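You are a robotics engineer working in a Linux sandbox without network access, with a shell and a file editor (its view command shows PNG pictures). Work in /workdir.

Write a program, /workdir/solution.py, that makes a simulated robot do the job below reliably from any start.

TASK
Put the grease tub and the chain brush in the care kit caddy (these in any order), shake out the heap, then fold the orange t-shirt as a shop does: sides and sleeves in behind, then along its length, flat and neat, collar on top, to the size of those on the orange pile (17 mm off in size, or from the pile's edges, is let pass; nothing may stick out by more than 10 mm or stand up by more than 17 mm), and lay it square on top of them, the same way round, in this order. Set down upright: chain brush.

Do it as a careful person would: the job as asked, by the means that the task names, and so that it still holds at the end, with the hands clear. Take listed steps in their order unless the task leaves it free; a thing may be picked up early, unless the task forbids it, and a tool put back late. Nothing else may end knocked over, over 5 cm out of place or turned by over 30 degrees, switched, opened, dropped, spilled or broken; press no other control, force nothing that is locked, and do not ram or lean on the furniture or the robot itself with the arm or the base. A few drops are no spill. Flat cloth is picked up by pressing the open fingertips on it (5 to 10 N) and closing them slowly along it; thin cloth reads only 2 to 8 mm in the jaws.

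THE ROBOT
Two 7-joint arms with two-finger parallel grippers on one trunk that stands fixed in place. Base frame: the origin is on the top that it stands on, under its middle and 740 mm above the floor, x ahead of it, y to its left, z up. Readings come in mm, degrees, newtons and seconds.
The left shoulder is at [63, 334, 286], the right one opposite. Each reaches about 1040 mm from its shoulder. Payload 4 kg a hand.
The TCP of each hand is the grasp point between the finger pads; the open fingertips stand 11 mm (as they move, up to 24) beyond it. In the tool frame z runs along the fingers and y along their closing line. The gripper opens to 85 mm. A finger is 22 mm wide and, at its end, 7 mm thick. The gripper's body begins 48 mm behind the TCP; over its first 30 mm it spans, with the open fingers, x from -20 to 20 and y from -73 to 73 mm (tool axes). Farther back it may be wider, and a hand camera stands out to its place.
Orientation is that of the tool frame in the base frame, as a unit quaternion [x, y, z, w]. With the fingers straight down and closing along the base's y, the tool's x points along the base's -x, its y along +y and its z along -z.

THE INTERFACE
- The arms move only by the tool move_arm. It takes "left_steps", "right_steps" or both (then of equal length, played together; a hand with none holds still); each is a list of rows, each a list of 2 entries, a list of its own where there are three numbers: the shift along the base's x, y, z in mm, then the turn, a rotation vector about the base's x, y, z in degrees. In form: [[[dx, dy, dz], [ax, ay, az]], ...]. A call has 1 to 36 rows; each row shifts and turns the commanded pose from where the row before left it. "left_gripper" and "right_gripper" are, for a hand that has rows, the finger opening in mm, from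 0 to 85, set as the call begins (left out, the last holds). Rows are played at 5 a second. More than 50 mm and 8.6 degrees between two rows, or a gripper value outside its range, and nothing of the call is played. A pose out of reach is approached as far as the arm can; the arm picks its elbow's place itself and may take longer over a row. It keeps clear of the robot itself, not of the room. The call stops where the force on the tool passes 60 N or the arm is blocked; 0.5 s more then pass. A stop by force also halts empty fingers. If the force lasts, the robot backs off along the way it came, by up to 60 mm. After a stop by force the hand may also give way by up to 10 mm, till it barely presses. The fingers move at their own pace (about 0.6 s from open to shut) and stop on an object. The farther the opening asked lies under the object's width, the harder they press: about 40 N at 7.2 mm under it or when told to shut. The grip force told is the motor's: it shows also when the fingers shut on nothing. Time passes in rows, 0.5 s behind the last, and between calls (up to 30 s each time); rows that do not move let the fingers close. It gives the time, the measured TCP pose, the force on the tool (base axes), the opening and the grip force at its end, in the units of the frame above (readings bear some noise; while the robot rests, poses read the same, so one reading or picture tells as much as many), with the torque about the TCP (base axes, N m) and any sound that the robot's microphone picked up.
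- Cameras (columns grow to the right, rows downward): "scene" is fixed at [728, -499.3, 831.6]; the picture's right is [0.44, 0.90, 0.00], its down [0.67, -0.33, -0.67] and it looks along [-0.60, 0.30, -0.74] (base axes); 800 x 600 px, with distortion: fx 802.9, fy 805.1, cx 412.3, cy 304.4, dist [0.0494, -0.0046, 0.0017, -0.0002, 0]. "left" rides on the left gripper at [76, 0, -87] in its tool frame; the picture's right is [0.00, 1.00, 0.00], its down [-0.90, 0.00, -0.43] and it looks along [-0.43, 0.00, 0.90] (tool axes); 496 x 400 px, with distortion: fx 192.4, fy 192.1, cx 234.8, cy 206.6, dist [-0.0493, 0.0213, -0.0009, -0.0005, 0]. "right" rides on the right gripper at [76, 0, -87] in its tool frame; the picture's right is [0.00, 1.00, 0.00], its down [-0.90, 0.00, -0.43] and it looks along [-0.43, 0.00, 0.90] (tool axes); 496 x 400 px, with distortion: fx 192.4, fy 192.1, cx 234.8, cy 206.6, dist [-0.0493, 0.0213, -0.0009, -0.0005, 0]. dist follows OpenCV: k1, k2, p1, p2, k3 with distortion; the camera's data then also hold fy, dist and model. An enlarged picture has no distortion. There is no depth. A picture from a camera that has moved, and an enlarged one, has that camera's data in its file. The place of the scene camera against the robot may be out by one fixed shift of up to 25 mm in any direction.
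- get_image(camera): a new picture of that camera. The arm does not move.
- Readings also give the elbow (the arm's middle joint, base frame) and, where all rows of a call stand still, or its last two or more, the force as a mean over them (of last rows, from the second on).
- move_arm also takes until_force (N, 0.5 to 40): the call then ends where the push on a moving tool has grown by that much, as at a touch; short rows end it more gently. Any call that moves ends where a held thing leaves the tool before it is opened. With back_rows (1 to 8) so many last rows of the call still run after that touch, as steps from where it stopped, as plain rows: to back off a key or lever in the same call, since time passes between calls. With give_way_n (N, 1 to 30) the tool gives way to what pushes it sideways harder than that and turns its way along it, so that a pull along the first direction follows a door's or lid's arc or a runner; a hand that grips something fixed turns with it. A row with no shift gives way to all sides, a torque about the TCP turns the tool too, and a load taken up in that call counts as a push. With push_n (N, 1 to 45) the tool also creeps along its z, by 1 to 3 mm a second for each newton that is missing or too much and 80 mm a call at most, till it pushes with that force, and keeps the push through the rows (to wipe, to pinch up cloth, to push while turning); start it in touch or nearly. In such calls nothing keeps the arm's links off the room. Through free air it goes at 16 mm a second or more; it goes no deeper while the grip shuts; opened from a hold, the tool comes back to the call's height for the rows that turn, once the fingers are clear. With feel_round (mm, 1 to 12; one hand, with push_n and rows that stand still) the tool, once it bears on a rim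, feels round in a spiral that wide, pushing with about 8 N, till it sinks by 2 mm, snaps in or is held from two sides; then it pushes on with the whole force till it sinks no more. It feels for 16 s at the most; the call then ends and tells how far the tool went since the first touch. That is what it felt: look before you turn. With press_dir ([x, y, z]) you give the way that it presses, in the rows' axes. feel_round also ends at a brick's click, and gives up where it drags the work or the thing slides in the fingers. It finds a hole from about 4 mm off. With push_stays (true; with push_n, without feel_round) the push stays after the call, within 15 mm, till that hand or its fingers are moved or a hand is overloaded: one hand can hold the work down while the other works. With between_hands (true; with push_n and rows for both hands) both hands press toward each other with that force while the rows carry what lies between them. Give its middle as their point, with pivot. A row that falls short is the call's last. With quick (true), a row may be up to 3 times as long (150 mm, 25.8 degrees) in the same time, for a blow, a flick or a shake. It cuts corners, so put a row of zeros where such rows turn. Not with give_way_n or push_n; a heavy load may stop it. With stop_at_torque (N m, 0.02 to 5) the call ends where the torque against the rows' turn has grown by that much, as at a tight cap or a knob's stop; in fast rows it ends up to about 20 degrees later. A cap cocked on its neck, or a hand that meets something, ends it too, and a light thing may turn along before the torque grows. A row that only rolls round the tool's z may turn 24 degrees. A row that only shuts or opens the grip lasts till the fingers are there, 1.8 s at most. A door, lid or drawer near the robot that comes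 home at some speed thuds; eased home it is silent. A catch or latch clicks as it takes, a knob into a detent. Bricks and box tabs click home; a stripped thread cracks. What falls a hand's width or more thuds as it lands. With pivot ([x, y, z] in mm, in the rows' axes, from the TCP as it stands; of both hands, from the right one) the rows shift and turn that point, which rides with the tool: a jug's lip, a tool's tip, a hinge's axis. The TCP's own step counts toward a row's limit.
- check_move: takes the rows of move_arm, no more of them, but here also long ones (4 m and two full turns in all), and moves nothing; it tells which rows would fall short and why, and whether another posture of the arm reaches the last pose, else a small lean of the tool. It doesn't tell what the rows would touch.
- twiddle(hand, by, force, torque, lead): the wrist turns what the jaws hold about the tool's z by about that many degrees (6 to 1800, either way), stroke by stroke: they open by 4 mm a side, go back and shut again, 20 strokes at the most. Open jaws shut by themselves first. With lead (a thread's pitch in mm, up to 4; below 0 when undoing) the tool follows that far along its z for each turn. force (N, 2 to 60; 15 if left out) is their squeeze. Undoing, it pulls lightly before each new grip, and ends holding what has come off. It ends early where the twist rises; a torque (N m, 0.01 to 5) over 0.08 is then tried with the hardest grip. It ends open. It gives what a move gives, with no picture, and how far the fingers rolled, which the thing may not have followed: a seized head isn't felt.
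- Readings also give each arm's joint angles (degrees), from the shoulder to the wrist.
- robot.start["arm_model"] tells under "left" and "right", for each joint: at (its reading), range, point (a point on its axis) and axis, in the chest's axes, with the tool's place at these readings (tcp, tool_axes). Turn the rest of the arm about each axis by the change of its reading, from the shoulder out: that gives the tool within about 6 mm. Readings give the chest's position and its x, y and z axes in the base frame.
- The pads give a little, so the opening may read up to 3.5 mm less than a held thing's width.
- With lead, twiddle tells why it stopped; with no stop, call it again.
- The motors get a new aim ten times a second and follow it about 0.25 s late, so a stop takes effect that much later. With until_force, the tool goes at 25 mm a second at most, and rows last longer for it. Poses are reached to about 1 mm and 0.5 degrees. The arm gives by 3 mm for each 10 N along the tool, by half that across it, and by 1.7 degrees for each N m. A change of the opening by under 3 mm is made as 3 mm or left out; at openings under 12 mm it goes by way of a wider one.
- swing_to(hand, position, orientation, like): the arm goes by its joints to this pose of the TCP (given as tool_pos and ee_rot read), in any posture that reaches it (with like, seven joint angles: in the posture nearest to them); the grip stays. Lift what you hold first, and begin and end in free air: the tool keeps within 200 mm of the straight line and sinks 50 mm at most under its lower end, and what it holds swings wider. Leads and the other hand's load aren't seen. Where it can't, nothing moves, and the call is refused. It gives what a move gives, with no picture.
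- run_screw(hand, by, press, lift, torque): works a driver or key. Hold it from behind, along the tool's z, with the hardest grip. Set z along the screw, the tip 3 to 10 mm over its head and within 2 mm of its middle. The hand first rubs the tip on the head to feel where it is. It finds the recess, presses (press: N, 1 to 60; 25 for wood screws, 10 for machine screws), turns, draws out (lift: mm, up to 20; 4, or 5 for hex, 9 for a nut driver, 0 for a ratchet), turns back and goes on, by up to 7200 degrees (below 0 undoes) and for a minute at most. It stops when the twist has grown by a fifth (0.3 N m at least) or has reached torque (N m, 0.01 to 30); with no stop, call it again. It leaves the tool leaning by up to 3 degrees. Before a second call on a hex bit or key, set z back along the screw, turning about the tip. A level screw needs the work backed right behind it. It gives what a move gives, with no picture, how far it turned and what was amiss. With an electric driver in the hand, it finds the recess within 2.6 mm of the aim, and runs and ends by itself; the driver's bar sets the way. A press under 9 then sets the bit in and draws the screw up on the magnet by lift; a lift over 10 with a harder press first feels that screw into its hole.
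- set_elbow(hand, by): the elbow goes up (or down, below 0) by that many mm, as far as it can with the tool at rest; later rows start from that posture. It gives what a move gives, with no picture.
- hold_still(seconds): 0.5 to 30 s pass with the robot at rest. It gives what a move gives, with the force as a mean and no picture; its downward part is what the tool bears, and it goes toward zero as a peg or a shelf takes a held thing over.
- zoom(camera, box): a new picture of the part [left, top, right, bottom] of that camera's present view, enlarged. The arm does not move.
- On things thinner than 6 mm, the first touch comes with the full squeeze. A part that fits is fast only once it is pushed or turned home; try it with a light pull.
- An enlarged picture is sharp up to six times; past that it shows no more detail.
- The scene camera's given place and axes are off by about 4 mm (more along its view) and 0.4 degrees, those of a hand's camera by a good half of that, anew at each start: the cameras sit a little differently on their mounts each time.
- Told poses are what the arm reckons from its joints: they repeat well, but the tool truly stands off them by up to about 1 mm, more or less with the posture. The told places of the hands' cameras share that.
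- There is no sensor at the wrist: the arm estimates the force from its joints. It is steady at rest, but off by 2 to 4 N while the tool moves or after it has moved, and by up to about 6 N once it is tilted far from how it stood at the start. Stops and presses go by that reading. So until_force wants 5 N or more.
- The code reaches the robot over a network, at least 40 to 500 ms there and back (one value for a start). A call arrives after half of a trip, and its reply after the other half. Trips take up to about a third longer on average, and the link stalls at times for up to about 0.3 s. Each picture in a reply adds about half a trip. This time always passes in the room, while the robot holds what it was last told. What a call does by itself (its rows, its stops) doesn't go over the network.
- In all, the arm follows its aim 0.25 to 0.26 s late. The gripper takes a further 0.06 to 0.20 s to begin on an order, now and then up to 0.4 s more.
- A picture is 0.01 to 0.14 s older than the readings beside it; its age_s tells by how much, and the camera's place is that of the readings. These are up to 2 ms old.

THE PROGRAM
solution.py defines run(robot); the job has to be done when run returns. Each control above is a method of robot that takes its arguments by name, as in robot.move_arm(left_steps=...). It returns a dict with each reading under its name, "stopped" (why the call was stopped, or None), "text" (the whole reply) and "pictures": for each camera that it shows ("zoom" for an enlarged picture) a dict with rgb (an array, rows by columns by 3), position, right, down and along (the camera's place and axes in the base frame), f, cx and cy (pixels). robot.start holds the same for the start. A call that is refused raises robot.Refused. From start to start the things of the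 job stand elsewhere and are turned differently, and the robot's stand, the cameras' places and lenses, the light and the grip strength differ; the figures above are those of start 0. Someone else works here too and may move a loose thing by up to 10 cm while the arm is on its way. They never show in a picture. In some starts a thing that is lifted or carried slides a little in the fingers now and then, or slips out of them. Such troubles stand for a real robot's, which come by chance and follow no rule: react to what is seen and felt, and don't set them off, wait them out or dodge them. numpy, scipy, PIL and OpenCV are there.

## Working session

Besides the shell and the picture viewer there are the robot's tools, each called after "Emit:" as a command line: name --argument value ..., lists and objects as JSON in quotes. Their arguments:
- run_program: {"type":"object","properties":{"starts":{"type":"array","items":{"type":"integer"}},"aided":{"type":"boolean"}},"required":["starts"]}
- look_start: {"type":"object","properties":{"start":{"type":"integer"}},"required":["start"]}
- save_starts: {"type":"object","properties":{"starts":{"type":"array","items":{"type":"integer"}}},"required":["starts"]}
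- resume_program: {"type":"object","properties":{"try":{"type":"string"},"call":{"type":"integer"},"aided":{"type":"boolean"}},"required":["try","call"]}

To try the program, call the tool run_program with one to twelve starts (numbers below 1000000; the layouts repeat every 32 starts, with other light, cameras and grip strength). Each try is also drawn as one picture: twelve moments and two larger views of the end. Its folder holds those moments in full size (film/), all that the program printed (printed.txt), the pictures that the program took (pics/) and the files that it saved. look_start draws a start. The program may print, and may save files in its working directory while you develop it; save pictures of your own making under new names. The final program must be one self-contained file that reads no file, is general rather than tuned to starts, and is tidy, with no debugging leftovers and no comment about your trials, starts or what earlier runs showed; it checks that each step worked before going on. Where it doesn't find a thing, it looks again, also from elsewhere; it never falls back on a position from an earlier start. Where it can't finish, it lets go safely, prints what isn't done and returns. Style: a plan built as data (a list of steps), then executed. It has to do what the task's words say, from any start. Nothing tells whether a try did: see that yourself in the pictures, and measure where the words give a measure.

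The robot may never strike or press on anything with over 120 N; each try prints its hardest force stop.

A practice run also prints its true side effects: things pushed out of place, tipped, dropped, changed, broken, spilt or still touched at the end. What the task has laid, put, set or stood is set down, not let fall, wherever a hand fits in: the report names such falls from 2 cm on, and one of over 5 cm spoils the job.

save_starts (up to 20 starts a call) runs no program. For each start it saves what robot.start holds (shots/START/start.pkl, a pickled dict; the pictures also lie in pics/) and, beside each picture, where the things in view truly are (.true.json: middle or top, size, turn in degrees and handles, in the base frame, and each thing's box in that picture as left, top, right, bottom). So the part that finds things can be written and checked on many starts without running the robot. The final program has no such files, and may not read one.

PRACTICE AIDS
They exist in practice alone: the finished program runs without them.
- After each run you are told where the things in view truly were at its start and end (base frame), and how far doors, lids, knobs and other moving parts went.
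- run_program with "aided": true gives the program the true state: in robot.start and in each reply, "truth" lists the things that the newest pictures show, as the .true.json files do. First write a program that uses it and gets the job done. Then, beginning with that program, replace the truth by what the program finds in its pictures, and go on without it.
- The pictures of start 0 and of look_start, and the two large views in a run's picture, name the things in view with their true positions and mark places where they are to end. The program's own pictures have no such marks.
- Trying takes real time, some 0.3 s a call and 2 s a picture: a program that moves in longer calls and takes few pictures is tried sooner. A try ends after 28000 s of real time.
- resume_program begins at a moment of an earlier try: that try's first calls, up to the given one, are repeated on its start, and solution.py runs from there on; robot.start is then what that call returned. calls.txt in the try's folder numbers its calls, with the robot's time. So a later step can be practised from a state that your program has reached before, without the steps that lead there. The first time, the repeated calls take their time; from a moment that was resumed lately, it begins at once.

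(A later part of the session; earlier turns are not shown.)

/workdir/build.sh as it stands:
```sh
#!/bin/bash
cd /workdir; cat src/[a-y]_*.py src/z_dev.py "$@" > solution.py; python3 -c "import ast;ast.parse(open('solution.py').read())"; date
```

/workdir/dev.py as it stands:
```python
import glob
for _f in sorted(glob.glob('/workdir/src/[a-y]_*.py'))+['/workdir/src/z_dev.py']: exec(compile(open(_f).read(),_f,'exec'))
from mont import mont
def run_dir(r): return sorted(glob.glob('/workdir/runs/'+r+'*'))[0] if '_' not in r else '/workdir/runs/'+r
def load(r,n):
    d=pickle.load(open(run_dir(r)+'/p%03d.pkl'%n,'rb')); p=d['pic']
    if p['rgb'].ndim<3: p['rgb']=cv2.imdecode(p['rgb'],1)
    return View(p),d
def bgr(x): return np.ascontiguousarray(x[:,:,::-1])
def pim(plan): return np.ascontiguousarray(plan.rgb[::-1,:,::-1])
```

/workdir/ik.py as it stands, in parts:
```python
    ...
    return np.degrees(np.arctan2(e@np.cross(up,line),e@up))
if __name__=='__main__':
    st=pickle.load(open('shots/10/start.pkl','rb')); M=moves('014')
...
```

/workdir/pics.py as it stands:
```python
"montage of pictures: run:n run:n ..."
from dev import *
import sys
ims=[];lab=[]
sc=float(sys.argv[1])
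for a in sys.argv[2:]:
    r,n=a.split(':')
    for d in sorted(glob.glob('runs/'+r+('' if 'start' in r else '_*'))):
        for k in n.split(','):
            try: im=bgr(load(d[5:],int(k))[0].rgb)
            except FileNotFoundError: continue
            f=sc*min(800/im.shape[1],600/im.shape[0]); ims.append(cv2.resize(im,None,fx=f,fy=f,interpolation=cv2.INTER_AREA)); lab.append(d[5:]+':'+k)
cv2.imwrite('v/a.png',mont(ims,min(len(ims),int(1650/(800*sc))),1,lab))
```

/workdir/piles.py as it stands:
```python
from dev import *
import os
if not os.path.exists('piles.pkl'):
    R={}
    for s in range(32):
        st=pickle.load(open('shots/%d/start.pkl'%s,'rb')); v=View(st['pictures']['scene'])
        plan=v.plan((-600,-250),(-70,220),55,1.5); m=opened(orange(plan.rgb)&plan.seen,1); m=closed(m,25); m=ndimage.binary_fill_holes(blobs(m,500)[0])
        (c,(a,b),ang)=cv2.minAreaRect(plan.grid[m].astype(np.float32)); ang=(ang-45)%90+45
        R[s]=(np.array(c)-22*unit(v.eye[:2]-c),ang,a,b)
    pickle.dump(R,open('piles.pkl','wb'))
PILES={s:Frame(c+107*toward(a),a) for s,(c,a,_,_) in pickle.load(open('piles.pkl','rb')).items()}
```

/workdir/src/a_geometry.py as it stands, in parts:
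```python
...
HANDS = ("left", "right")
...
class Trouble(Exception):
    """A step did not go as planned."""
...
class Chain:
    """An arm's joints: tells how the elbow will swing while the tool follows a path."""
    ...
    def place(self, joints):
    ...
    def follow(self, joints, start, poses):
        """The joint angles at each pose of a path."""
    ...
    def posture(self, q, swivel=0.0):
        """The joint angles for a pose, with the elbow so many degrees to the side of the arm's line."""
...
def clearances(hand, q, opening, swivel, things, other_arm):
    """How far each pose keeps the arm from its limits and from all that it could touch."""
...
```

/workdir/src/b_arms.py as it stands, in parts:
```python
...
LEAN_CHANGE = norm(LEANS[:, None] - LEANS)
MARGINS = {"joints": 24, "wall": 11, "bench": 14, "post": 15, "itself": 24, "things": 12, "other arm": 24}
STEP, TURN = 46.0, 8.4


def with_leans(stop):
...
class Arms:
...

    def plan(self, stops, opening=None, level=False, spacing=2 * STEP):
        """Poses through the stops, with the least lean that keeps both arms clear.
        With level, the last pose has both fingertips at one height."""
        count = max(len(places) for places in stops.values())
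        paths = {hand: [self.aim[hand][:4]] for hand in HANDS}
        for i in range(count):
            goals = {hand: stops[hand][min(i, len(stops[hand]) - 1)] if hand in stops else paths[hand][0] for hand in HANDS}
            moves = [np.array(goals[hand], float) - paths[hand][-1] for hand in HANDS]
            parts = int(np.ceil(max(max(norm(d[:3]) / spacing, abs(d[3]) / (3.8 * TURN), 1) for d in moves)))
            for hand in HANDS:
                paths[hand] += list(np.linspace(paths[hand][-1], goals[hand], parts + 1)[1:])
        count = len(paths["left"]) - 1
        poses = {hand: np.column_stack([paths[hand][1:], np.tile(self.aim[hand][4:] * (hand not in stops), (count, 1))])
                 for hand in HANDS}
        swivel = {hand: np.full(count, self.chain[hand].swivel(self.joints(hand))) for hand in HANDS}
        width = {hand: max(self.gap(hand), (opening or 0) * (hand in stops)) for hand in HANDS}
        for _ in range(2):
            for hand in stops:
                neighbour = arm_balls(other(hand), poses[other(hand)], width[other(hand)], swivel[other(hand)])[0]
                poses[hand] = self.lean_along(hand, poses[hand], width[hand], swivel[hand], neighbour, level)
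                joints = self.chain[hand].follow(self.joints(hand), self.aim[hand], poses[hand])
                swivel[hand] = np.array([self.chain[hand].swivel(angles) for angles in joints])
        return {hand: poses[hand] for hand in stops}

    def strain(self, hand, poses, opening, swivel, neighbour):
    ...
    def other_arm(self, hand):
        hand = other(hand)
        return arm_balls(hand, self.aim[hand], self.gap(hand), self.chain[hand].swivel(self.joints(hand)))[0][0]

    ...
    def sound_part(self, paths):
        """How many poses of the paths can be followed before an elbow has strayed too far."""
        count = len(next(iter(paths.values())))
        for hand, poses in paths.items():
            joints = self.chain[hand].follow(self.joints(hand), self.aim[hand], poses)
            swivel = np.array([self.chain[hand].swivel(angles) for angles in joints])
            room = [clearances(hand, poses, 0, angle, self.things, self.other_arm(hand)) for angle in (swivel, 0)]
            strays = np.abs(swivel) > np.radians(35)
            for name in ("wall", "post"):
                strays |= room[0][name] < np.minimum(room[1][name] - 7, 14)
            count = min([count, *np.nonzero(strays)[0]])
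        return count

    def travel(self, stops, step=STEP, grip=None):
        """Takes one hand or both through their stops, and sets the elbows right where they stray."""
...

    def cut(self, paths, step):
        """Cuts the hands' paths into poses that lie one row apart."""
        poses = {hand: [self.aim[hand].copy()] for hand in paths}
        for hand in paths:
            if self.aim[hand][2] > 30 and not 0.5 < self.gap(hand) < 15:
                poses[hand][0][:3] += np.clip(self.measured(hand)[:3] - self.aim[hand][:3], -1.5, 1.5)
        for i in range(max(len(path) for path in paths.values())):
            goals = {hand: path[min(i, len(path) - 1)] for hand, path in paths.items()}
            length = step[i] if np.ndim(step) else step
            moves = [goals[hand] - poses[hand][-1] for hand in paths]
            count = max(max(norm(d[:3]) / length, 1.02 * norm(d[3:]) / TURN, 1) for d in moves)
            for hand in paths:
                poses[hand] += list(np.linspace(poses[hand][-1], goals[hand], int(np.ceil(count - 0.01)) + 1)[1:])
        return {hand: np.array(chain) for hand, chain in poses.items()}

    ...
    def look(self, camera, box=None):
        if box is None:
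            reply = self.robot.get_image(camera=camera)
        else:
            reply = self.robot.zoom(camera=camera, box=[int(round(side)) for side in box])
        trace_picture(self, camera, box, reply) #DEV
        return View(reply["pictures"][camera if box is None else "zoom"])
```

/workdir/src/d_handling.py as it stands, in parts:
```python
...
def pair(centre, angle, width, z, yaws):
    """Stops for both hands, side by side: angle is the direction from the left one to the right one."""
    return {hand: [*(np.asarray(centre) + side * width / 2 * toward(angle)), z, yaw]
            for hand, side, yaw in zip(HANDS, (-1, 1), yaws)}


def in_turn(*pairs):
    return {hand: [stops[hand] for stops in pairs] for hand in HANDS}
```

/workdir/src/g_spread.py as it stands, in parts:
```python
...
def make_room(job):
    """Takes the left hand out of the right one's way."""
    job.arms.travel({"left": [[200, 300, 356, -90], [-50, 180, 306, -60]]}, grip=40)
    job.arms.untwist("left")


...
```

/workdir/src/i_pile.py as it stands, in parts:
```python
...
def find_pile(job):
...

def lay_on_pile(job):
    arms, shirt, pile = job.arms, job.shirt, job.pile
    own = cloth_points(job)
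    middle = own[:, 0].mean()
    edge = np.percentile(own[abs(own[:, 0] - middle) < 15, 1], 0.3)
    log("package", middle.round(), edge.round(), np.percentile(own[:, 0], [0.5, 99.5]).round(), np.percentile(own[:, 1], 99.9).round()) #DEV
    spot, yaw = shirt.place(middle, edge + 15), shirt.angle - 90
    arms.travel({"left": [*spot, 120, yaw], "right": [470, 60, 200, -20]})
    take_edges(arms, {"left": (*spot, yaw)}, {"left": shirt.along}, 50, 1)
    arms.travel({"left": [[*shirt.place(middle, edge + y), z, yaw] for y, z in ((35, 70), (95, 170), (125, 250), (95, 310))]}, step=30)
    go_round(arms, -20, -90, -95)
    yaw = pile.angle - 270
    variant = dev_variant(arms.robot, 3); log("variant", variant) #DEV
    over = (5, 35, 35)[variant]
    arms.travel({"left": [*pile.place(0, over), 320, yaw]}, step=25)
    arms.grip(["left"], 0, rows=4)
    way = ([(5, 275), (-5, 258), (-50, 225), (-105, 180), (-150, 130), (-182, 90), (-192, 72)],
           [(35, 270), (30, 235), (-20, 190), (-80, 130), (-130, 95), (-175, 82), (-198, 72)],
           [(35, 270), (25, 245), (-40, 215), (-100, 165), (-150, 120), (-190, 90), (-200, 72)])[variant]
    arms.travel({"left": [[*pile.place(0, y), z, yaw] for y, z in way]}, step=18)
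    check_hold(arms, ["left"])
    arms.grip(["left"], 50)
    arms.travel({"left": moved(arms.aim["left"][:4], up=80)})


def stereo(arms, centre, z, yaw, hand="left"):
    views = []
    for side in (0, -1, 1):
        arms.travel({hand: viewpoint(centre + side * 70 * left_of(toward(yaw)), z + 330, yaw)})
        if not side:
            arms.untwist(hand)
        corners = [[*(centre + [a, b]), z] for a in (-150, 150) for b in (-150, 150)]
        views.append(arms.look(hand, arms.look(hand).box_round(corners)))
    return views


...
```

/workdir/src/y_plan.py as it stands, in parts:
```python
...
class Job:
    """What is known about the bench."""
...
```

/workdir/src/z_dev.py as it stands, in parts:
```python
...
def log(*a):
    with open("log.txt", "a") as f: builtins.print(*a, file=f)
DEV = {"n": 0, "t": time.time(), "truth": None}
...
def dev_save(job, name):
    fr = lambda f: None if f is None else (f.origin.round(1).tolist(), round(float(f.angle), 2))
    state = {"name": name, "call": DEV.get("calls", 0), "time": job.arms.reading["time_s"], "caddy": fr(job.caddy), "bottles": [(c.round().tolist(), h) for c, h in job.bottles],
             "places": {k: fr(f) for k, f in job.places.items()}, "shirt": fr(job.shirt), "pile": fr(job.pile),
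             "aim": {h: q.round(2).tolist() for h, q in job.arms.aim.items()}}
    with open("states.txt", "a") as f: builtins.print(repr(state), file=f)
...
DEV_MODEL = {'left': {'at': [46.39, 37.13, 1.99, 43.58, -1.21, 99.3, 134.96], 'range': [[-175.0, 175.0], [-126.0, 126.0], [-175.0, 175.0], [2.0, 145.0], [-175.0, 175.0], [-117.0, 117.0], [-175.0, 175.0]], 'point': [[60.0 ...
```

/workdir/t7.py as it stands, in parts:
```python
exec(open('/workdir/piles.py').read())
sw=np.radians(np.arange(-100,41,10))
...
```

View /workdir/v/a.png

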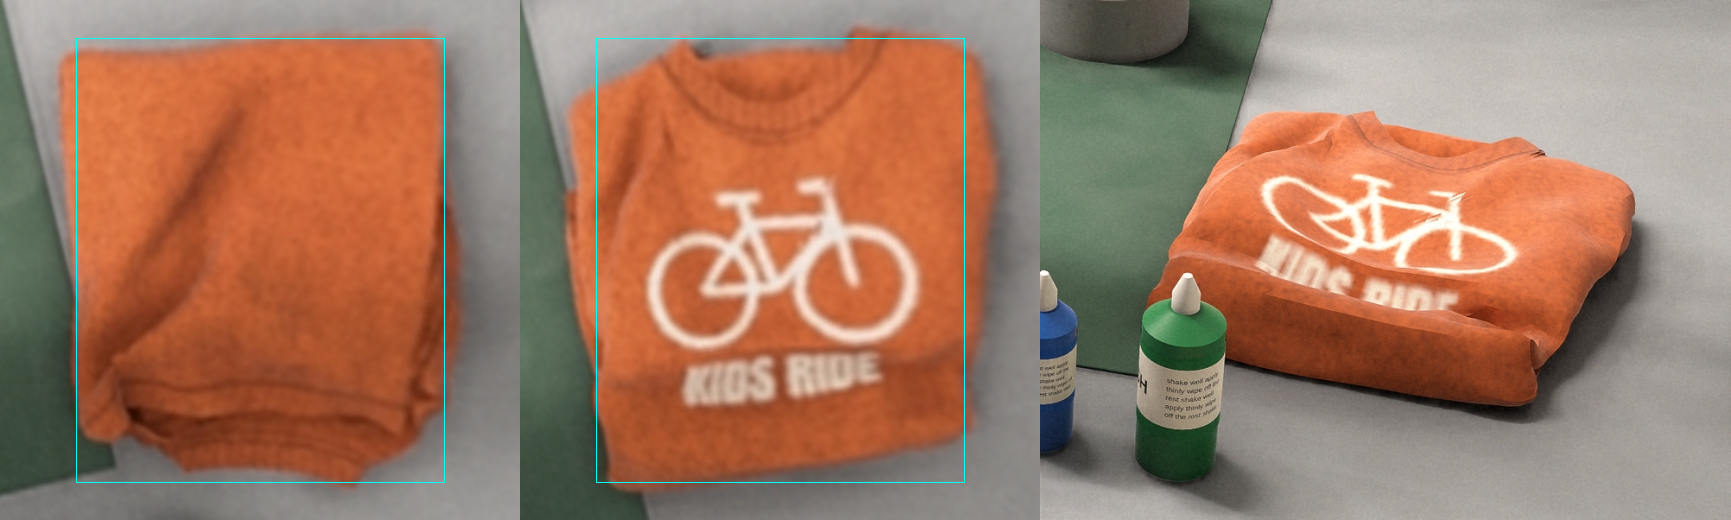

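```bash
cd /workdir && python3 - <<'EOF'
s=open('src/b_arms.py').read()
s=s.replace('''    def plan(self, stops, opening=None, level=False, spacing=2 * STEP):
        """Poses through the stops, with the least lean that keeps both arms clear.
        With level, the last pose has both fingertips at one height."""''','''    def plan(self, stops, opening=None, level=False, spacing=2 * STEP, elbows=None):
        """Poses through the stops, with the least lean that keeps both arms clear. With level, the
        last pose has both fingertips at one height. elbows gives the swivel that will be set."""''')
s=s.replace('''        width = {hand: max(self.gap(hand), (opening or 0) * (hand in stops)) for hand in HANDS}
        for _ in range(2):
''','''        width = {hand: max(self.gap(hand), (opening or 0) * (hand in stops)) for hand in HANDS}
        if elbows:
            swivel.update({hand: np.radians(elbows(hand, poses[hand])) for hand in stops})
        for _ in range(2):
''')
s=s.replace('''                joints = self.chain[hand].follow(self.joints(hand), self.aim[hand], poses[hand])
                swivel[hand] = np.array([self.chain[hand].swivel(angles) for angles in joints])
        return {hand: poses[hand] for hand in stops}
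''','''                if not elbows:
                    swivel[hand] = self.drift(hand, poses[hand])
        return {hand: poses[hand] for hand in stops}

    def drift(self, hand, poses):
        """The swivel that the elbow will take by itself at each pose of a path."""
        chain = self.chain[hand]
        return np.array([chain.swivel(angles) for angles in chain.follow(self.joints(hand), self.aim[hand], poses)])
''')
s=s.replace('''            joints = self.chain[hand].follow(self.joints(hand), self.aim[hand], poses)
            swivel = np.array([self.chain[hand].swivel(angles) for angles in joints])
            room =''','''            swivel = self.drift(hand, poses)
            room =''')
s=s.replace('''    def cut(self, paths, step):''','''    def steer(self, stops, elbows, step=STEP, spacing=45):
        """Takes the hands through their stops, and sets the elbows on the way as a function tells."""
        paths = self.plan(stops, spacing=spacing, elbows=elbows)
        while len(next(iter(paths.values()))):
            count = 36
            for hand, path in paths.items():
                wanted = elbows(hand, path)
                if abs(np.degrees(self.drift(hand, path[:1])[0]) - wanted[0]) > 7:
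                    self.set_elbow(hand, wanted[0])
                strays = np.abs(np.degrees(self.drift(hand, path)) - wanted) > 13
                count = max(min([count, *np.nonzero(strays)[0]]), 1)
            self.go({hand: path[:count] for hand, path in paths.items()}, step=step)
            paths = {hand: path[count:] for hand, path in paths.items()}

    def set_elbow(self, hand, swivel):
        """Raises or lowers an elbow to a swivel, with the tool at rest."""
        chain = self.chain[hand]
        now, then = (chain.place(joints)[2][3, 2] for joints in (self.joints(hand), chain.posture(self.aim[hand], swivel)))
        joints = self.joints(hand) #DEV
        reply = self.robot.set_elbow(hand=hand, by=float(then - now))
        self.reading.update(reply)
        DEV["calls"] = DEV.get("calls", 0) + 1; log("#%d elbow" % DEV["calls"], hand, "by %.0f" % (then - now), "sw %.0f -> %.0f want %.0f" % (np.degrees(chain.swivel(joints)), np.degrees(chain.swivel(self.joints(hand))), swivel), self.joints(hand).round(), self.reading["time_s"], np.round(self.measured(hand) - self.aim[hand], 1), reply["stopped"] or "", [l for l in reply["text"].split("\\n") if not l.startswith(("left_", "right_", "time_s", "chest", "left joints", "right joints"))]) #DEV
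        if reply["stopped"]:
            raise Trouble(reply["stopped"])

    def cut(self, paths, step):''')
open('src/b_arms.py','w').write(s)
s=open('src/i_pile.py').read()
a=s.index('def lay_on_pile'); b=s.index('def stereo')
s=s[:a]+'''def round_the_post(hand, poses):
    """The swivel with which an arm reaches the pile: the right one has to bend round the post."""
    return np.interp(poses[:, 2], [80, 190, 300], [-80, -62, -35]) * (hand == "right")


def hanging(centre, facing, width, z):
    """Stops for both hands as they hold the package by its fold, its chest facing a direction."""
    return pair(centre, facing - 90, width, z, (facing - 270, facing + 90))


def carry_to_pile(job, width):
    arms, pile = job.arms, job.pile
    arms.steer(in_turn(hanging((150, 200), 150, width, 310), hanging((10, 150), 125, width, 310),
                       hanging((-110, 75), 110, width, 310), hanging(pile.place(0, -30), pile.angle, width, 310)),
               round_the_post, step=35, spacing=70)


def lower_onto_pile(job, width):
    arms, pile = job.arms, job.pile
    way = ((0, 290), (0, 267), (-15, 247), (-55, 217), (-110, 172), (-155, 124), (-185, 90), (-198, 74))
    arms.steer(in_turn(*[hanging(pile.place(0, y), pile.angle, width, z) for y, z in way]), round_the_post, step=20)


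def lay_on_pile(job):
    pass


'''+s[b:]
open('src/i_pile.py','w').write(s)
EOF
cat > fake.py <<'EOF'
exec(open('/workdir/piles.py').read())
class Fake(Arms):
    def __init__(self,aim,sw):
        self.chain={h:Chain(h,DEV_MODEL[h]) for h in HANDS}; self.things=np.zeros((0,7)); self.aim={h:np.array(aim[h],float) for h in HANDS}
        self.J={h:self.chain[h].posture(self.aim[h],sw[h]) for h in HANDS}; self.g={h:6 for h in HANDS}; self.worst={}; self.calls=0; self.maxj={h:np.zeros(7) for h in HANDS}
    def joints(self,h): return self.J[h]
    def gap(self,h): return self.g[h]
    def measured(self,h): return self.aim[h].copy()
    def note(self):
        sw={h:self.chain[h].swivel(self.J[h]) for h in HANDS}
        for h in HANDS:
            c=clearances(h,self.aim[h],self.g[h],sw[h],self.things,self.other_arm(h)); self.maxj[h]=np.maximum(self.maxj[h],abs(self.J[h]))
            for k,v in c.items():
                if v[0]<self.worst.get(h[0]+'.'+k,(12,))[0]: self.worst[h[0]+'.'+k]=(int(v[0]),self.aim[h].round().astype(int).tolist(),int(np.degrees(sw[h])))
    def go(self,paths,step=STEP,grip=None,**o):
        ch=self.cut({h:np.atleast_2d(p) for h,p in paths.items()},step); self.calls+=1
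        for h in ch:
            if grip is not None: self.g[h]=grip
        for i in range(1,len(next(iter(ch.values())))):
            for h in ch: self.J[h]=self.chain[h].follow(self.J[h],self.aim[h],[ch[h][i]])[0]; self.aim[h]=ch[h][i].copy()
            self.note()
    def swing(self,h,q,swivel=0.): self.aim[h]=np.array(q,float); self.J[h]=self.chain[h].posture(self.aim[h],swivel); self.calls+=1; self.note()
    def set_elbow(self,h,s): self.swing(h,self.aim[h],s)
class J: pass
if __name__=='__main__':
  import sys
  for s,p in sorted(PILES.items(),key=lambda i:i[1].origin[1]):
    if sys.argv[1:] and str(s) not in sys.argv[1:]: continue
    job=J(); job.arms=A=Fake({'left':[230,120,290,-104,0,18],'right':[258,260,290,256,0,0]},{'left':0,'right':-30}); job.pile=p; t=time.time()
    carry_to_pile(job,140); mid=[(A.aim[h][4:]@np.c_[p.across,p.along]).round().astype(int).tolist() for h in HANDS]; lower_onto_pile(job,140)
    print(s,p.place(0,-107).round(),round(p.angle),A.calls,'%.1fs'%(time.time()-t),mid,[(A.aim[h][4:]@np.c_[p.across,p.along]).round().astype(int).tolist() for h in HANDS],[A.maxj[h][[0,5,6]].astype(int).tolist() for h in HANDS],str(A.worst).replace(' ',''))
EOF
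python3 fake.py
```

```text
13 [-285. -146.] 63 13 0.5s [[-13, 20], [-12, -13]] [[-13, 12], [-11, -21]] [[163, 99, 82], [96, 96, 137]] {'r.post':(4,[-250,-234,107,153,0,-18],-63)}
18 [-204. -132.] 76 12 0.5s [[-9, 9], [-9, -36]] [[-16, 9], [-14, -26]] [[160, 94, 82], [83, 99, 137]] {'r.post':(9,[-117,-73,237,166,10,-30],-47)}
12 [-282. -128.] 79 11 0.5s [[-13, 20], [-2, -8]] [[-10, 15], [-8, -16]] [[161, 102, 72], [95, 91, 137]] {'r.post':(6,[-214,-145,172,169,0,-13],-54)}
26 [-295. -112.] 69 11 0.5s [[-10, 22], [-3, -7]] [[-11, 14], [-6, -17]] [[164, 101, 76], [95, 91, 137]] {'r.post':(7,[-257,-210,90,159,0,-13],-67)}
1 [-208.  -85.] 87 13 0.5s [[-16, 18], [0, -4]] [[-12, 13], [-10, -15]] [[157, 98, 70], [84, 89, 137]] {}
4 [-269.  -83.] 96 12 0.5s [[-19, 15], [0, 0]] [[-14, 11], [-5, -12]] [[166, 101, 70], [90, 92, 137]] {'r.post':(5,[-195,-124,124,186,4,-7],-62)}
23 [-226.  -75.] 92 11 0.5s [[-18, 16], [0, 0]] [[-13, 12], [-8, -16]] [[161, 99, 70], [83, 90, 137]] {'r.post':(10,[-157,-62,183,182,3,-5],-51)}
19 [-307.  -41.] 49 13 0.5s [[-2, 30], [1, -4]] [[-18, 16], [-1, -4]] [[183, 102, 92], [100, 88, 137]] {'r.post':(4,[-256,-89,172,139,-2,-3],-53)}
14 [-198.  -37.] 47 13 0.5s [[-1, 30], [-11, -21]] [[-18, 16], [-9, -9]] [[168, 100, 111], [84, 87, 137]] {'r.post':(-3,[-124,-60,202,137,0,-21],-52)}
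5 [-258.  -63.] 96 12 0.5s [[-19, 15], [0, 0]] [[-14, 11], [-5, -12]] [[166, 100, 70], [87, 92, 137]] {'r.post':(10,[-186,-81,148,186,2,-3],-60)}
7 [-268.  -48.] 79 13 0.5s [[-18, 16], [0, 0]] [[-18, 16], [-5, -6]] [[173, 97, 70], [90, 92, 137]] {'r.post':(10,[-215,-138,90,169,4,-7],-66)}
27 [-203.  -46.] 90 13 0.5s [[-17, 17], [0, 0]] [[-12, 21], [-9, -9]] [[160, 97, 71], [82, 89, 137]] {'r.post':(9,[-133,-109,107,180,7,-11],-64)}
25 [-260.  -23.] 123 13 0.5s [[-16, -18], [0, 0]] [[-16, -18], [4, -7]] [[196, 91, 70], [93, 102, 137]] {'l.otherarm':(-1,[-361,3,310,-147,23,-6],6),'r.otherarm':(-1,[-243,79,310,213,0,0],-42)}
15 [-317.  -40.] 91 12 0.5s [[-21, 12], [0, 0]] [[-23, 6], [0, 0]] [[180, 100, 70], [95, 98, 137]] {'r.post':(11,[-246,-117,90,181,0,0],-71)}
21 [-302.  -33.] 109 13 0.5s [[-23, -8], [0, 0]] [[-20, -13], [3, -3]] [[194, 97, 70], [96, 102, 137]] {'l.otherarm':(-9,[-394,17,310,-161,24,0],9),'r.otherarm':(-9,[-261,63,310,199,0,0],-40)}
28 [-270.  -34.] 80 13 0.5s [[-18, 15], [0, 0]] [[-18, 15], [-1, -8]] [[175, 97, 70], [86, 92, 137]] {'r.post':(8,[-212,-108,107,170,0,-4],-65)}
30 [-286.  -24.] 108 13 0.5s [[-23, -8], [0, 0]] [[-20, -13], [0, 0]] [[193, 96, 70], [92, 100, 137]] {'l.otherarm':(-1,[-377,27,310,-162,24,0],8),'r.otherarm':(-1,[-244,71,310,198,0,0],-39)}
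29 [-228.    1.] 127 13 0.5s [[-18, -24], [0, 0]] [[-22, -9], [-2, -13]] [[185, 93, 70], [88, 101, 137]] {'l.otherarm':(-2,[-330,21,310,-143,29,-8],6),'r.otherarm':(-2,[-218,105,310,217,0,0],-42)}
24 [-262.   -7.] 70 12 0.5s [[-15, 18], [0, 0]] [[-20, 14], [-1, -4]] [[182, 97, 70], [87, 92, 137]] {'r.post':(3,[-218,-90,107,160,0,0],-63)}
8 [-198.   11.] 127 11 0.5s [[-15, -19], [0, 0]] [[-4, 0], [-4, -30]] [[179, 89, 70], [83, 97, 137]] {'l.otherarm':(5,[-297,27,232,-143,24,0],5),'r.otherarm':(5,[-184,110,232,217,0,0],-39)}
20 [-317.   -7.] 101 13 0.5s [[-24, -5], [0, 0]] [[-22, -11], [0, 0]] [[199, 97, 70], [96, 104, 137]] {'l.otherarm':(-14,[-401,55,310,-169,24,0],10),'r.otherarm':(-14,[-264,83,310,191,0,0],-39)}
9 [-319.    6.] 71 12 0.5s [[-16, 18], [0, 0]] [[-16, 18], [0, 0]] [[182, 97, 70], [95, 96, 137]] {}
31 [-303.    4.] 79 12 0.5s [[-18, 16], [0, 0]] [[-18, 16], [0, 0]] [[182, 97, 70], [91, 96, 137]] {'l.otherarm':(10,[-297,79,310,-180,21,12],11),'r.otherarm':(10,[-161,78,310,180,0,0],-31)}
10 [-214.    5.] 85 12 0.5s [[-15, 18], [0, 0]] [[-15, 18], [-5, -7]] [[169, 97, 70], [78, 91, 137]] {}
16 [-257.    8.] 79 11 0.5s [[-18, 16], [0, 0]] [[-18, 16], [0, 0]] [[178, 97, 70], [85, 91, 137]] {'r.post':(7,[-206,-95,74,169,0,0],-71)}
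3 [-342.   11.] 89 13 0.5s [[-24, 0], [0, 0]] [[-23, -6], [0, 0]] [[204, 98, 70], [98, 105, 137]] {'l.otherarm':(-10,[-411,89,310,-181,24,0],10),'r.otherarm':(-10,[-271,87,310,179,0,0],-38)}
22 [-320.   19.] 69 12 0.5s [[-19, 14], [0, 0]] [[-19, 14], [0, 0]] [[183, 96, 70], [94, 96, 137]] {}
17 [-245.   25.] 111 13 0.5s [[-20, -14], [0, 0]] [[-20, -14], [0, 0]] [[185, 91, 70], [86, 99, 137]] {'l.otherarm':(9,[-336,68,232,-159,23,-6],6),'r.otherarm':(9,[-205,117,232,201,0,0],-50),'r.post':(11,[-148,-35,74,201,0,0],-74)}
11 [-245.   23.] 78 12 0.5s [[-18, 16], [0, 0]] [[-18, 16], [0, 0]] [[176, 96, 70], [83, 93, 137]] {}
2 [-257.   37.] 61 12 0.5s [[-8, 29], [0, 0]] [[-17, 17], [0, 0]] [[177, 100, 79], [87, 92, 137]] {}
0 [-374.   32.] 75 12 0.5s [[-21, 12], [3, 3]] [[-23, 6], [0, 0]] [[197, 99, 70], [99, 101, 137]] {}
6 [-265.   53.] 91 13 0.5s [[-24, -1], [0, 0]] [[-21, -12], [0, 0]] [[198, 94, 70], [84, 98, 137]] {}
```

```bash
cd /workdir && python3 - <<'EOF'
s=open('src/b_arms.py').read()
s=s.replace('''                if abs(np.degrees(self.drift(hand, path[:1])[0]) - wanted[0]) > 7:
                    self.set_elbow(hand, wanted[0])
                strays = np.abs(np.degrees(self.drift(hand, path)) - wanted) > 13
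''','''                if abs(np.degrees(self.drift(hand, path[:1])[0]) - wanted[0]) > SWIVEL_PLAY[hand] / 2:
                    self.set_elbow(hand, wanted[:3].mean())
                strays = np.abs(np.degrees(self.drift(hand, path)) - wanted) > SWIVEL_PLAY[hand]
''')
s=s.replace('STEP, TURN = 46.0, 8.4\n','STEP, TURN = 46.0, 8.4\nSWIVEL_PLAY = {"left": 20, "right": 8}\n')
s=s.replace('"other arm": 24}','"other arm": 20}')
open('src/b_arms.py','w').write(s)
EOF
cat > ex14.py <<'EOF'


def run(robot):
    job = Job(robot); arms = job.arms
    make_room(job)
    arms.travel({"right": [400, 100, 300, 100]}, grip=0)
    find_pile(job)
    dev_save(job, "pile")
    arms.travel(in_turn(hanging((244, 190), 166, 152, 290)), grip=0)
    arms.swing("right", arms.aim["right"], -30)
    try:
        carry_to_pile(job, 152)
        arms.look("scene")
        lower_onto_pile(job, 152)
    except Trouble as t:
        log("TROUBLE", t)
    arms.look("scene")
EOF
./build.sh ex14.py
```

```text
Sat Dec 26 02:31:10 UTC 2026
```

Emit:
run_program --starts '[13,18,14,8,20,0]' --aided true

```text
start 13: the program ran to its end; ended at 70 s after 37 calls; force stops 0; side effects: none; picture: runs/036_start13/film.png
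truly, at the start (base frame, mm): grease tub middle [274.0, -300.0, 19.0], turned -55.0 degrees; care kit caddy top [304.0, -471.0, 4.0], turned -45.0 degrees; chain brush middle [239.0, -363.0, 18.0], turned -43.0 degrees; orange t-shirt middle [337.0, 16.0, 22.0], its own corners (two of the hem, then the upper outer ends) [[290.0, 47.0, 3.0], [344.0, 16.0, 2.0], [301.0, -44.0, 1.0], [411.0, 115.0, 2.0]], the middle of its top edge [391.0, -4.0, 2.0], 22% lying open; wash bottle middle [364.0, -206.0, 49.0], turned -45.0 degrees; care kit caddy middle [335.0, -440.0, 11.0], turned -45.0 degrees; yellow polishing cloth middle [517.0, -225.0, 16.0], its own corners [[541.0, -240.0, 1.0], [476.0, -301.0, 1.0], [583.0, -285.0, 48.0], [618.0, -147.0, 1.0]], 27% lying open; oil bottle middle [320.0, -250.0, 44.0], turned -45.0 degrees
truly, at the end (base frame, mm): grease tub middle [274.0, -300.0, 19.0], turned -55.0 degrees; care kit caddy top [304.0, -471.0, 4.0], turned -45.0 degrees; chain brush middle [239.0, -363.0, 18.0], turned -43.0 degrees; orange t-shirt middle [337.0, 16.0, 22.0], its own corners (two of the hem, then the upper outer ends) [[290.0, 47.0, 3.0], [344.0, 16.0, 2.0], [301.0, -44.0, 1.0], [411.0, 115.0, 2.0]], the middle of its top edge [391.0, -4.0, 2.0], 22% lying open; folded orange t-shirt middle [-226.0, 162.0, 52.0], turned -60.0 degrees; folded orange t-shirt middle [-214.0, 162.0, 31.0], turned -59.0 degrees; folded orange t-shirt middle [-223.0, 164.0, 10.0], turned -61.0 degrees; battery middle [-540.0, -90.0, 14.0], turned 45.0 degrees; battery middle [-571.0, -59.0, 14.0], turned 45.0 degrees; reflector middle [-679.0, 35.0, 15.0], turned 45.0 degrees

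start 18: the program ran to its end; ended at 73 s after 39 calls; force stops 0; side effects: none; picture: runs/036_start18/film.png
truly, at the start (base frame, mm): grease tub middle [323.0, -334.0, 19.0], turned -40.0 degrees; care kit caddy top [339.0, -507.0, 4.0], turned -45.0 degrees; chain brush middle [261.0, -370.0, 18.0], turned -47.0 degrees; orange t-shirt middle [352.0, -18.0, 22.0], its own corners (two of the hem, then the upper outer ends) [[296.0, -20.0, 3.0], [358.0, -14.0, 2.0], [358.0, -88.0, 1.0], [355.0, 105.0, 2.0]], the middle of its top edge [408.0, -3.0, 2.0], 22% lying open; care kit caddy middle [370.0, -476.0, 11.0], turned -45.0 degrees; oil bottle middle [356.0, -285.0, 44.0], turned -45.0 degrees; wash bottle middle [400.0, -241.0, 49.0], turned -45.0 degrees; yellow polishing cloth middle [553.0, -261.0, 16.0], its own corners [[577.0, -275.0, 1.0], [511.0, -337.0, 1.0], [618.0, -320.0, 48.0], [653.0, -183.0, 1.0]], 27% lying open; bottle cap middle [213.0, -428.0, 10.0], turned -45.0 degrees; bottle cap middle [179.0, -462.0, 10.0], turned -45.0 degrees
truly, at the end (base frame, mm): grease tub middle [323.0, -334.0, 19.0], turned -40.0 degrees; care kit caddy top [339.0, -507.0, 4.0], turned -45.0 degrees; chain brush middle [261.0, -370.0, 18.0], turned -47.0 degrees; orange t-shirt middle [352.0, -18.0, 22.0], its own corners (two of the hem, then the upper outer ends) [[296.0, -20.0, 3.0], [358.0, -14.0, 2.0], [358.0, -88.0, 1.0], [355.0, 105.0, 2.0]], the middle of its top edge [408.0, -3.0, 2.0], 22% lying open; folded orange t-shirt middle [-185.0, 147.0, 52.0], turned -70.0 degrees; folded orange t-shirt middle [-178.0, 149.0, 31.0], turned -69.0 degrees; folded orange t-shirt middle [-187.0, 153.0, 10.0], turned -72.0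 degrees; battery middle [-504.0, -125.0, 14.0], turned 45.0 degrees; battery middle [-535.0, -94.0, 14.0], turned 45.0 degrees; reflector middle [-643.0, 0.0, 15.0], turned 45.0 degrees; lamp button middle [-566.0, -181.0, 10.0], turned 45.0 degrees

start 14: the program ran to its end; ended at 57 s after 30 calls; force stops 0; side effects: none; picture: runs/036_start14/film.png
truly, at the start (base frame, mm): grease tub middle [279.0, -288.0, 19.0], turned -41.0 degrees; care kit caddy top [304.0, -471.0, 4.0], turned -45.0 degrees; chain brush middle [218.0, -325.0, 18.0], turned -41.0 degrees; orange t-shirt middle [394.0, -35.0, 22.0], its own corners (two of the hem, then the upper outer ends) [[345.0, -7.0, 3.0], [401.0, -35.0, 2.0], [362.0, -98.0, 1.0], [462.0, 68.0, 2.0]], the middle of its top edge [449.0, -52.0, 2.0], 22% lying open; yellow polishing cloth middle [517.0, -225.0, 16.0], its own corners [[541.0, -240.0, 1.0], [476.0, -301.0, 1.0], [583.0, -285.0, 48.0], [618.0, -147.0, 1.0]], 27% lying open; care kit caddy middle [335.0, -440.0, 11.0], turned -45.0 degrees; wash bottle middle [364.0, -206.0, 49.0], turned -45.0 degrees; oil bottle middle [320.0, -250.0, 44.0], turned -45.0 degrees; bottle cap middle [178.0, -392.0, 10.0], turned -45.0 degrees; bottle cap middle [144.0, -426.0, 10.0], turned -45.0 degrees
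truly, at the end (base frame, mm): grease tub middle [279.0, -288.0, 19.0], turned -41.0 degrees; care kit caddy top [304.0, -471.0, 4.0], turned -45.0 degrees; chain brush middle [218.0, -325.0, 18.0], turned -41.0 degrees; orange t-shirt middle [394.0, -35.0, 22.0], its own corners (two of the hem, then the upper outer ends) [[345.0, -7.0, 3.0], [401.0, -35.0, 2.0], [362.0, -98.0, 1.0], [462.0, 68.0, 2.0]], the middle of its top edge [449.0, -52.0, 2.0], 22% lying open; folded orange t-shirt middle [-203.0, 111.0, 52.0], turned -47.0 degrees; folded orange t-shirt middle [-193.0, 117.0, 31.0], turned -46.0 degrees; folded orange t-shirt middle [-200.0, 115.0, 10.0], turned -48.0 degrees

start 8: the program ran to its end; ended at 69 s after 39 calls; force stops 0; side effects: none; picture: runs/036_start8/film.png
truly, at the start (base frame, mm): grease tub middle [302.0, -320.0, 19.0], turned -44.0 degrees; care kit caddy top [339.0, -507.0, 4.0], turned -45.0 degrees; chain brush middle [260.0, -393.0, 18.0], turned -39.0 degrees; orange t-shirt middle [348.0, -29.0, 22.0], its own corners (two of the hem, then the upper outer ends) [[299.0, -3.0, 3.0], [355.0, -29.0, 2.0], [319.0, -93.0, 1.0], [412.0, 76.0, 2.0]], the middle of its top edge [404.0, -44.0, 2.0], 22% lying open; care kit caddy middle [370.0, -476.0, 11.0], turned -45.0 degrees; oil bottle middle [356.0, -285.0, 44.0], turned -45.0 degrees; yellow polishing cloth middle [553.0, -261.0, 16.0], its own corners [[576.0, -275.0, 1.0], [511.0, -337.0, 1.0], [618.0, -320.0, 48.0], [653.0, -183.0, 1.0]], 27% lying open; wash bottle middle [400.0, -241.0, 49.0], turned -45.0 degrees; bottle cap middle [213.0, -428.0, 10.0], turned -45.0 degrees; bottle cap middle [179.0, -462.0, 10.0], turned -45.0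 degrees
truly, at the end (base frame, mm): grease tub middle [302.0, -320.0, 19.0], turned -44.0 degrees; care kit caddy top [339.0, -507.0, 4.0], turned -45.0 degrees; chain brush middle [260.0, -393.0, 18.0], turned -39.0 degrees; orange t-shirt middle [348.0, -29.0, 22.0], its own corners (two of the hem, then the upper outer ends) [[299.0, -3.0, 3.0], [355.0, -29.0, 2.0], [319.0, -93.0, 1.0], [412.0, 76.0, 2.0]], the middle of its top edge [404.0, -44.0, 2.0], 22% lying open; folded orange t-shirt middle [-191.0, 121.0, 52.0], turned -70.0 degrees; folded orange t-shirt middle [-184.0, 123.0, 31.0], turned -69.0 degrees; folded orange t-shirt middle [-193.0, 127.0, 10.0], turned -71.0 degrees; battery middle [-504.0, -125.0, 14.0], turned 45.0 degrees; battery middle [-535.0, -94.0, 14.0], turned 45.0 degrees; lamp button middle [-566.0, -181.0, 10.0], turned 45.0 degrees; mirror cup middle [-599.0, -214.0, 9.0], turned 45.0 degrees

start 20: the program ran to its end; ended at 52 s after 24 calls; force stops 0; side effects: none; picture: runs/036_start20/film.png
truly, at the start (base frame, mm): grease tub middle [259.0, -289.0, 19.0], turned -45.0 degrees; care kit caddy top [304.0, -471.0, 4.0], turned -45.0 degrees; chain brush middle [218.0, -342.0, 18.0], turned -44.0 degrees; orange t-shirt middle [358.0, 22.0, 22.0], its own corners (two of the hem, then the upper outer ends) [[302.0, 24.0, 3.0], [364.0, 26.0, 2.0], [360.0, -48.0, 1.0], [369.0, 145.0, 2.0]], the middle of its top edge [414.0, 34.0, 2.0], 22% lying open; care kit caddy middle [334.0, -441.0, 11.0], turned -45.0 degrees; wash bottle middle [364.0, -206.0, 49.0], turned -45.0 degrees; yellow polishing cloth middle [517.0, -226.0, 16.0], its own corners [[541.0, -240.0, 1.0], [475.0,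 -301.0, 1.0], [583.0, -285.0, 48.0], [618.0, -148.0, 1.0]], 27% lying open; oil bottle middle [320.0, -250.0, 44.0], turned -45.0 degrees; bottle cap middle [177.0, -392.0, 10.0], turned -45.0 degrees; bottle cap middle [144.0, -426.0, 10.0], turned -45.0 degrees
truly, at the end (base frame, mm): grease tub middle [259.0, -289.0, 19.0], turned -45.0 degrees; care kit caddy top [304.0, -471.0, 4.0], turned -45.0 degrees; chain brush middle [218.0, -342.0, 18.0], turned -44.0 degrees; orange t-shirt middle [358.0, 22.0, 22.0], its own corners (two of the hem, then the upper outer ends) [[302.0, 24.0, 3.0], [364.0, 26.0, 2.0], [360.0, -48.0, 1.0], [369.0, 145.0, 2.0]], the middle of its top edge [414.0, 34.0, 2.0], 22% lying open; folded orange t-shirt middle [-204.0, 201.0, 52.0], turned -34.0 degrees; folded orange t-shirt middle [-200.0, 213.0, 31.0], turned -33.0 degrees; folded orange t-shirt middle [-207.0, 212.0, 10.0], turned -36.0 degrees

start 0: the program ran to its end; ended at 49 s after 26 calls; force stops 0; side effects: none; picture: runs/036_start0/film.png
truly, at the start (base frame, mm): grease tub middle [244.0, -254.0, 19.0], turned -53.0 degrees; care kit caddy top [268.0, -436.0, 4.0], turned -45.0 degrees; chain brush middle [182.0, -317.0, 18.0], turned -50.0 degrees; orange t-shirt middle [267.0, 55.0, 22.0], its own corners (two of the hem, then the upper outer ends) [[224.0, 89.0, 3.0], [274.0, 54.0, 2.0], [227.0, -3.0, 1.0], [350.0, 146.0, 2.0]], the middle of its top edge [320.0, 30.0, 2.0], 22% lying open; yellow polishing cloth middle [482.0, -190.0, 16.0], its own corners [[506.0, -205.0, 1.0], [440.0, -266.0, 1.0], [548.0, -249.0, 48.0], [583.0, -112.0, 1.0]], 27% lying open; care kit caddy middle [299.0, -405.0, 11.0], turned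 -45.0 degrees; wash bottle middle [329.0, -170.0, 49.0], turned -45.0 degrees; oil bottle middle [285.0, -214.0, 44.0], turned -45.0 degrees; bottle cap middle [142.0, -357.0, 10.0], turned -45.0 degrees; bottle cap middle [108.0, -391.0, 10.0], turned -45.0 degrees
truly, at the end (base frame, mm): grease tub middle [244.0, -254.0, 19.0], turned -53.0 degrees; care kit caddy top [268.0, -436.0, 4.0], turned -45.0 degrees; chain brush middle [182.0, -317.0, 18.0], turned -50.0 degrees; orange t-shirt middle [267.0, 55.0, 22.0], its own corners (two of the hem, then the upper outer ends) [[224.0, 89.0, 3.0], [274.0, 54.0, 2.0], [227.0, -3.0, 1.0], [350.0, 146.0, 2.0]], the middle of its top edge [320.0, 30.0, 2.0], 22% lying open; folded orange t-shirt middle [-243.0, 289.0, 52.0], turned -61.0 degrees; folded orange t-shirt middle [-231.0, 289.0, 31.0], turned -60.0 degrees; folded orange t-shirt middle [-241.0, 292.0, 10.0], turned -63.0 degrees
```

```bash
cd /workdir; grep -h "TROUBLE\|^pile\|   >" runs/036*/log.txt | cut -c1-220; sed -n '/swing right/,$p' runs/036_start13/log.txt | tail -32 | cut -c1-230
```

```text
pile [-348.  137.] 74.6 1.4
   > stopped in row 4 (left hand): the arm was blocked (arm near the other arm); the commanded pose is now the measured one
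TROUBLE stopped in row 4 (left hand): the arm was blocked (arm near the other arm); the commanded pose is now the measured one
pile [-251.   54.] 76.1 2.2
pile [-222.   45.] 89.0 1.9
pile [-190.   70.] 65.5 1.7
pile [-306.  100.] 101.6 1.5
   > stopped in row 4 (left hand): the arm was blocked (arm near the other arm); the commanded pose is now the measured one
TROUBLE stopped in row 4 (left hand): the arm was blocked (arm near the other arm); the commanded pose is now the measured one
pile [-174.   49.] 65.8 1.4
#15 swing right [ 20.  26. -43.  79.  18.  82. 149.] [ 14.  29. -55.  79.  24.  84. 144.] 37.1 [-0.1 -0.5  0.3 -0.1 -0.1 -0.1]  gap 0.0
#16 elbow right by -9 sw -30 -> -32 want -35 [ 12.  30. -58.  79.  26.  84. 142.] 38.4 [ 0.4  0.3 -0.9  0.1  0.1  0.1]  []
#17 l  4 r  4 t40.0 [111, 135, 310, -120, 9, 15] e0.9 F [1, 0, 2] gap 0.0  sw1 q 78 5 -10 99 18 80 72 
#17 r  4 r  4 t40.0 [187, 266, 310, 240, 0, 0] e0.9 F [1, 1, 1] gap 0.0  sw-29 q 25 29 -52 73 23 87 119 
#18 elbow right by -9 sw -30 -> -33 want -35 [ 24.  31. -57.  74.  26.  88. 118.] 41.2 [-0.5 -0.2  0.3  0.2  0.1 -0.1]  []
#19 l  4 r  2 t42.7 [2, 116, 309, -137, 16, 9] e0.8 F [2, -2, 1] gap 0.0  sw-5 q 88 -10 -16 113 15 76 73 
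#19 r  4 r  2 t42.7 [111, 218, 310, 223, 0, 0] e0.6 F [0, 0, 0] gap 0.0  sw-27 q 33 26 -53 78 21 85 92 
#20 elbow right by -13 sw -27 -> -33 want -35 [ 30.  29. -61.  78.  25.  87.  89.] 44.0 [ 0.6 -0.1 -0.2  0.2  0.2 -0.1]  []
#21 l  4 r  2 t45.6 [-96, 88, 310, -150, 16, 9] e1.1 F [1, -2, 0] gap 0.0  sw-9 q 96 -10 -30 111 11 83 67 
#21 r  4 r  2 t45.6 [36, 162, 311, 210, 0, 0] e0.8 F [0, 0, 0] gap 0.0  sw-28 q 42 25 -57 80 21 85 65 
#22 elbow right by -11 sw -28 -> -34 want -35 [ 39.  29. -65.  81.  26.  87.  62.] 46.9 [ 0.2 -0.1 -0.2  0.3  0.2 -0.1]  []
#23 l 10 r  4 t49.6 [-332, 43, 310, -194, 16, 9] e0.7 F [2, -2, 2] gap 0.0  sw17 q 128 15 -57 94 15 95 50 
#23 r 10 r  4 t49.6 [-185, 7, 311, 166, 0, 0] e1.0 F [0, 0, 0] gap 0.0  sw-29 q 87 33 -46 65 23 90 -8 
#24 pic 4 scene  [[172, 238, 3], [232, 255, 2], [244, 182, 1], [209, 372, 2], [279, 274, 2]] open 0.22 top 65.0
#25 elbow left by 9 sw 18 -> 13 want 0 [135.  13. -48.  94.  13.  94.  54.] 51.6 [ 0.6 -0.5 -0.3  0.2 -0.1 -0.1]  []
#26 elbow right by -21 sw -30 -> -42 want -43 [ 82.  38. -62.  65.  33.  94. -15.] 53.2 [-0.2 -0.3  0.7  0.3  0.1 -0.1]  []
#27 l  6 r  4 t55.1 [-329, 58, 247, -194, 15, 9] e0.5 F [1, -1, 1] gap 0.0  sw12 q 137 14 -46 105 13 83 50 
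#27 r  6 r  4 t55.1 [-181, 22, 246, 166, 0, 0] e0.9 F [0, 1, 1] gap 0.0  sw-42 q 78 41 -62 74 35 84 -16 
#28 elbow left by 6 sw 13 -> 12 want 0 [139.  14. -44. 105.  13.  83.  52.] 56.2 [-0.4 -0.1  0.5  0.2 -0.1 -0.1]  []
#29 elbow right by -33 sw -42 -> -56 want -56 [ 76.  48. -76.  74.  46.  91. -23.] 57.8 [-0.1  0.5 -0.2  0.3  0.1  0. ]  []
#30 l  6 r  6 t60.0 [-345, -7, 195, -194, 15, 9] e0.3 F [1, -1, 1] gap 0.0  sw18 q 143 25 -39 100 20 77 49 
#30 r  6 r  6 t60.0 [-197, -45, 194, 166, 0, 0] e0.9 F [1, 1, 0] gap 0.0  sw-53 q 82 49 -73 82 47 82 -33 
#31 elbow left by 13 sw 18 -> 10 want 0 [154.  22. -24. 101.  15.  76.  56.] 61.5 [-0.3 -0.   0.   0.2 -0.1 -0.1]  []
#32 elbow right by -49 sw -54 -> -68 want -69 [ 81.  58. -86.  82.  57.  91. -41.] 63.0 [ 0.1 -0.4 -0.3  0.3  0.1 -0.1]  []
#33 l  8 r  5 t65.3 [-365, -93, 107, -194, 15, 9] e0.3 F [0, -1, 2] gap 0.0  sw13 q 154 38 -19 92 20 69 56 
#33 r  8 r  5 t65.3 [-218, -130, 107, 166, 4, -7] e0.6 F [0, 0, 1] gap 0.0  sw-70 q 89 66 -81 83 57 84 -47 
#34 elbow left by 7 sw 13 -> 11 want 0 [156.  38. -17.  92.  18.  69.  58.] 66.5 [ 0.   0.4  0.7  0.2 -0.3 -0. ]  []
#35 elbow right by -35 sw -70 -> -77 want -79 [ 89.  70. -87.  83.  62.  89. -50.] 67.7 [-0.  -0.3  0.1  0.3 -0.   0.1]  []
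#36 l  4 r  4 t69.3 [-372, -120, 73, -194, 16, 9] e0.9 F [1, -1, 0] gap 0.0  sw12 q 156 43 -16 87 20 67 58 
#36 r  4 r  4 t69.3 [-225, -156, 74, 166, 4, -7] e0.4 F [1, 0, 1] gap 0.0  sw-76 q 92 73 -85 84 64 85 -53 
#37 pic 5 scene  [[172, 238, 3], [232, 255, 2], [244, 182, 1], [209, 372, 2], [279, 274, 2]] open 0.22 top 65.0
```

```bash
cd /workdir && for s in 0 20; do tail -9 runs/036_start$s/log.txt | cut -c1-230; echo; done; grep -h TIGHT runs/036_start{18,14,8}/log.txt | cut -c1-200; python3 pics.py 0.66 036_start0:4,5 036_start20:4 036_start13:4,5 036_start14:4
```

```text
#22 l  2 r  2 t46.1 [-430, 128, 310, -195, 17, 4] e0.4 F [1, -1, 0] gap 0.0  sw17 q 157 16 -52 92 13 95 28 TIGHT {'other arm': (-8, 2)}
#22 r  2 r  2 t46.1 [-283, 88, 310, 165, -2, 3] e0.4 F [3, 1, 1] gap 0.0  sw-35 q 99 49 -39 32 32 101 0 TIGHT {'other arm': (-8, 2)}
#23 pic 4 scene  [[95, 221, 3], [156, 232, 2], [163, 158, 1], [144, 351, 2], [205, 247, 2]] open 0.22 top 65.0
#24 elbow left by 9 sw 17 -> 12 want 0 [165.  14. -41.  92.  10.  95.  32.] 47.7 [ 0.2  0.1 -0.2  0.2 -0.3 -0.6]  []
   > stopped in row 4 (left hand): the arm was blocked (arm near the other arm); the commanded pose is now the measured one
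#25 l  4 r  2 t49.0 [-422, 155, 291, -195, 17, 4] e24.3 F [0, 0, -1] gap 0.0  sw10 q 165 12 -42 98 8 90 29 TIGHT {'other arm': (-6, 4)}
#25 r  4 r  2 t49.0 [-276, 114, 291, 165, -2, 3] e24.2 F [1, 0, 3] gap 0.0  sw-34 q 96 49 -39 35 32 98 1 TIGHT {'other arm': (-6, 4)}
TROUBLE stopped in row 4 (left hand): the arm was blocked (arm near the other arm); the commanded pose is now the measured one
#26 pic 5 scene  [[95, 221, 3], [156, 232, 2], [163, 158, 1], [144, 351, 2], [205, 247, 2]] open 0.22 top 65.0

#20 elbow left by 4 sw 11 -> 11 want 0 [124.   9. -59.  99.  16.  93.  24.] 45.9 [ 0.8 -0.1 -0.1 -0.2  0.3  0.1]  []
#21 l  2 r  3 t48.6 [-375, 56, 310, -168, 17, 5] e0.6 F [2, 0, 0] gap 0.0  sw7 q 160 11 -28 93 11 93 22 TIGHT {'other arm': (-4, 2)}
#21 r  2 r  3 t48.6 [-225, 87, 311, 192, 0, 0] e0.9 F [1, 0, -2] gap 0.0  sw-38 q 89 44 -48 45 32 99 24 TIGHT {'other arm': (-4, 2)}
#22 pic 4 scene  [[197, 231, 3], [239, 276, 2], [288, 221, 1], [158, 363, 2], [269, 317, 2]] open 0.22 top 65.0
   > stopped in row 4 (left hand): the arm was blocked (arm near the other arm); the commanded pose is now the measured one
#23 l  4 r  2 t50.9 [-380, 85, 276, -168, 18, 0] e9.5 F [1, 1, -3] gap 0.0  sw3 q 174 8 -19 102 11 85 16 TIGHT {'other arm': (-4, 0)}
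#23 r  4 r  2 t50.9 [-232, 116, 275, 192, 0, 0] e8.2 F [1, 1, 1] gap 0.0  sw-39 q 88 48 -47 45 33 96 26 TIGHT {'other arm': (-4, 0)}
TROUBLE stopped in row 4 (left hand): the arm was blocked (arm near the other arm); the commanded pose is now the measured one
#24 pic 5 scene  [[197, 231, 3], [239, 276, 2], [288, 221, 1], [158, 363, 2], [269, 317, 2]] open 0.22 top 65.0
```

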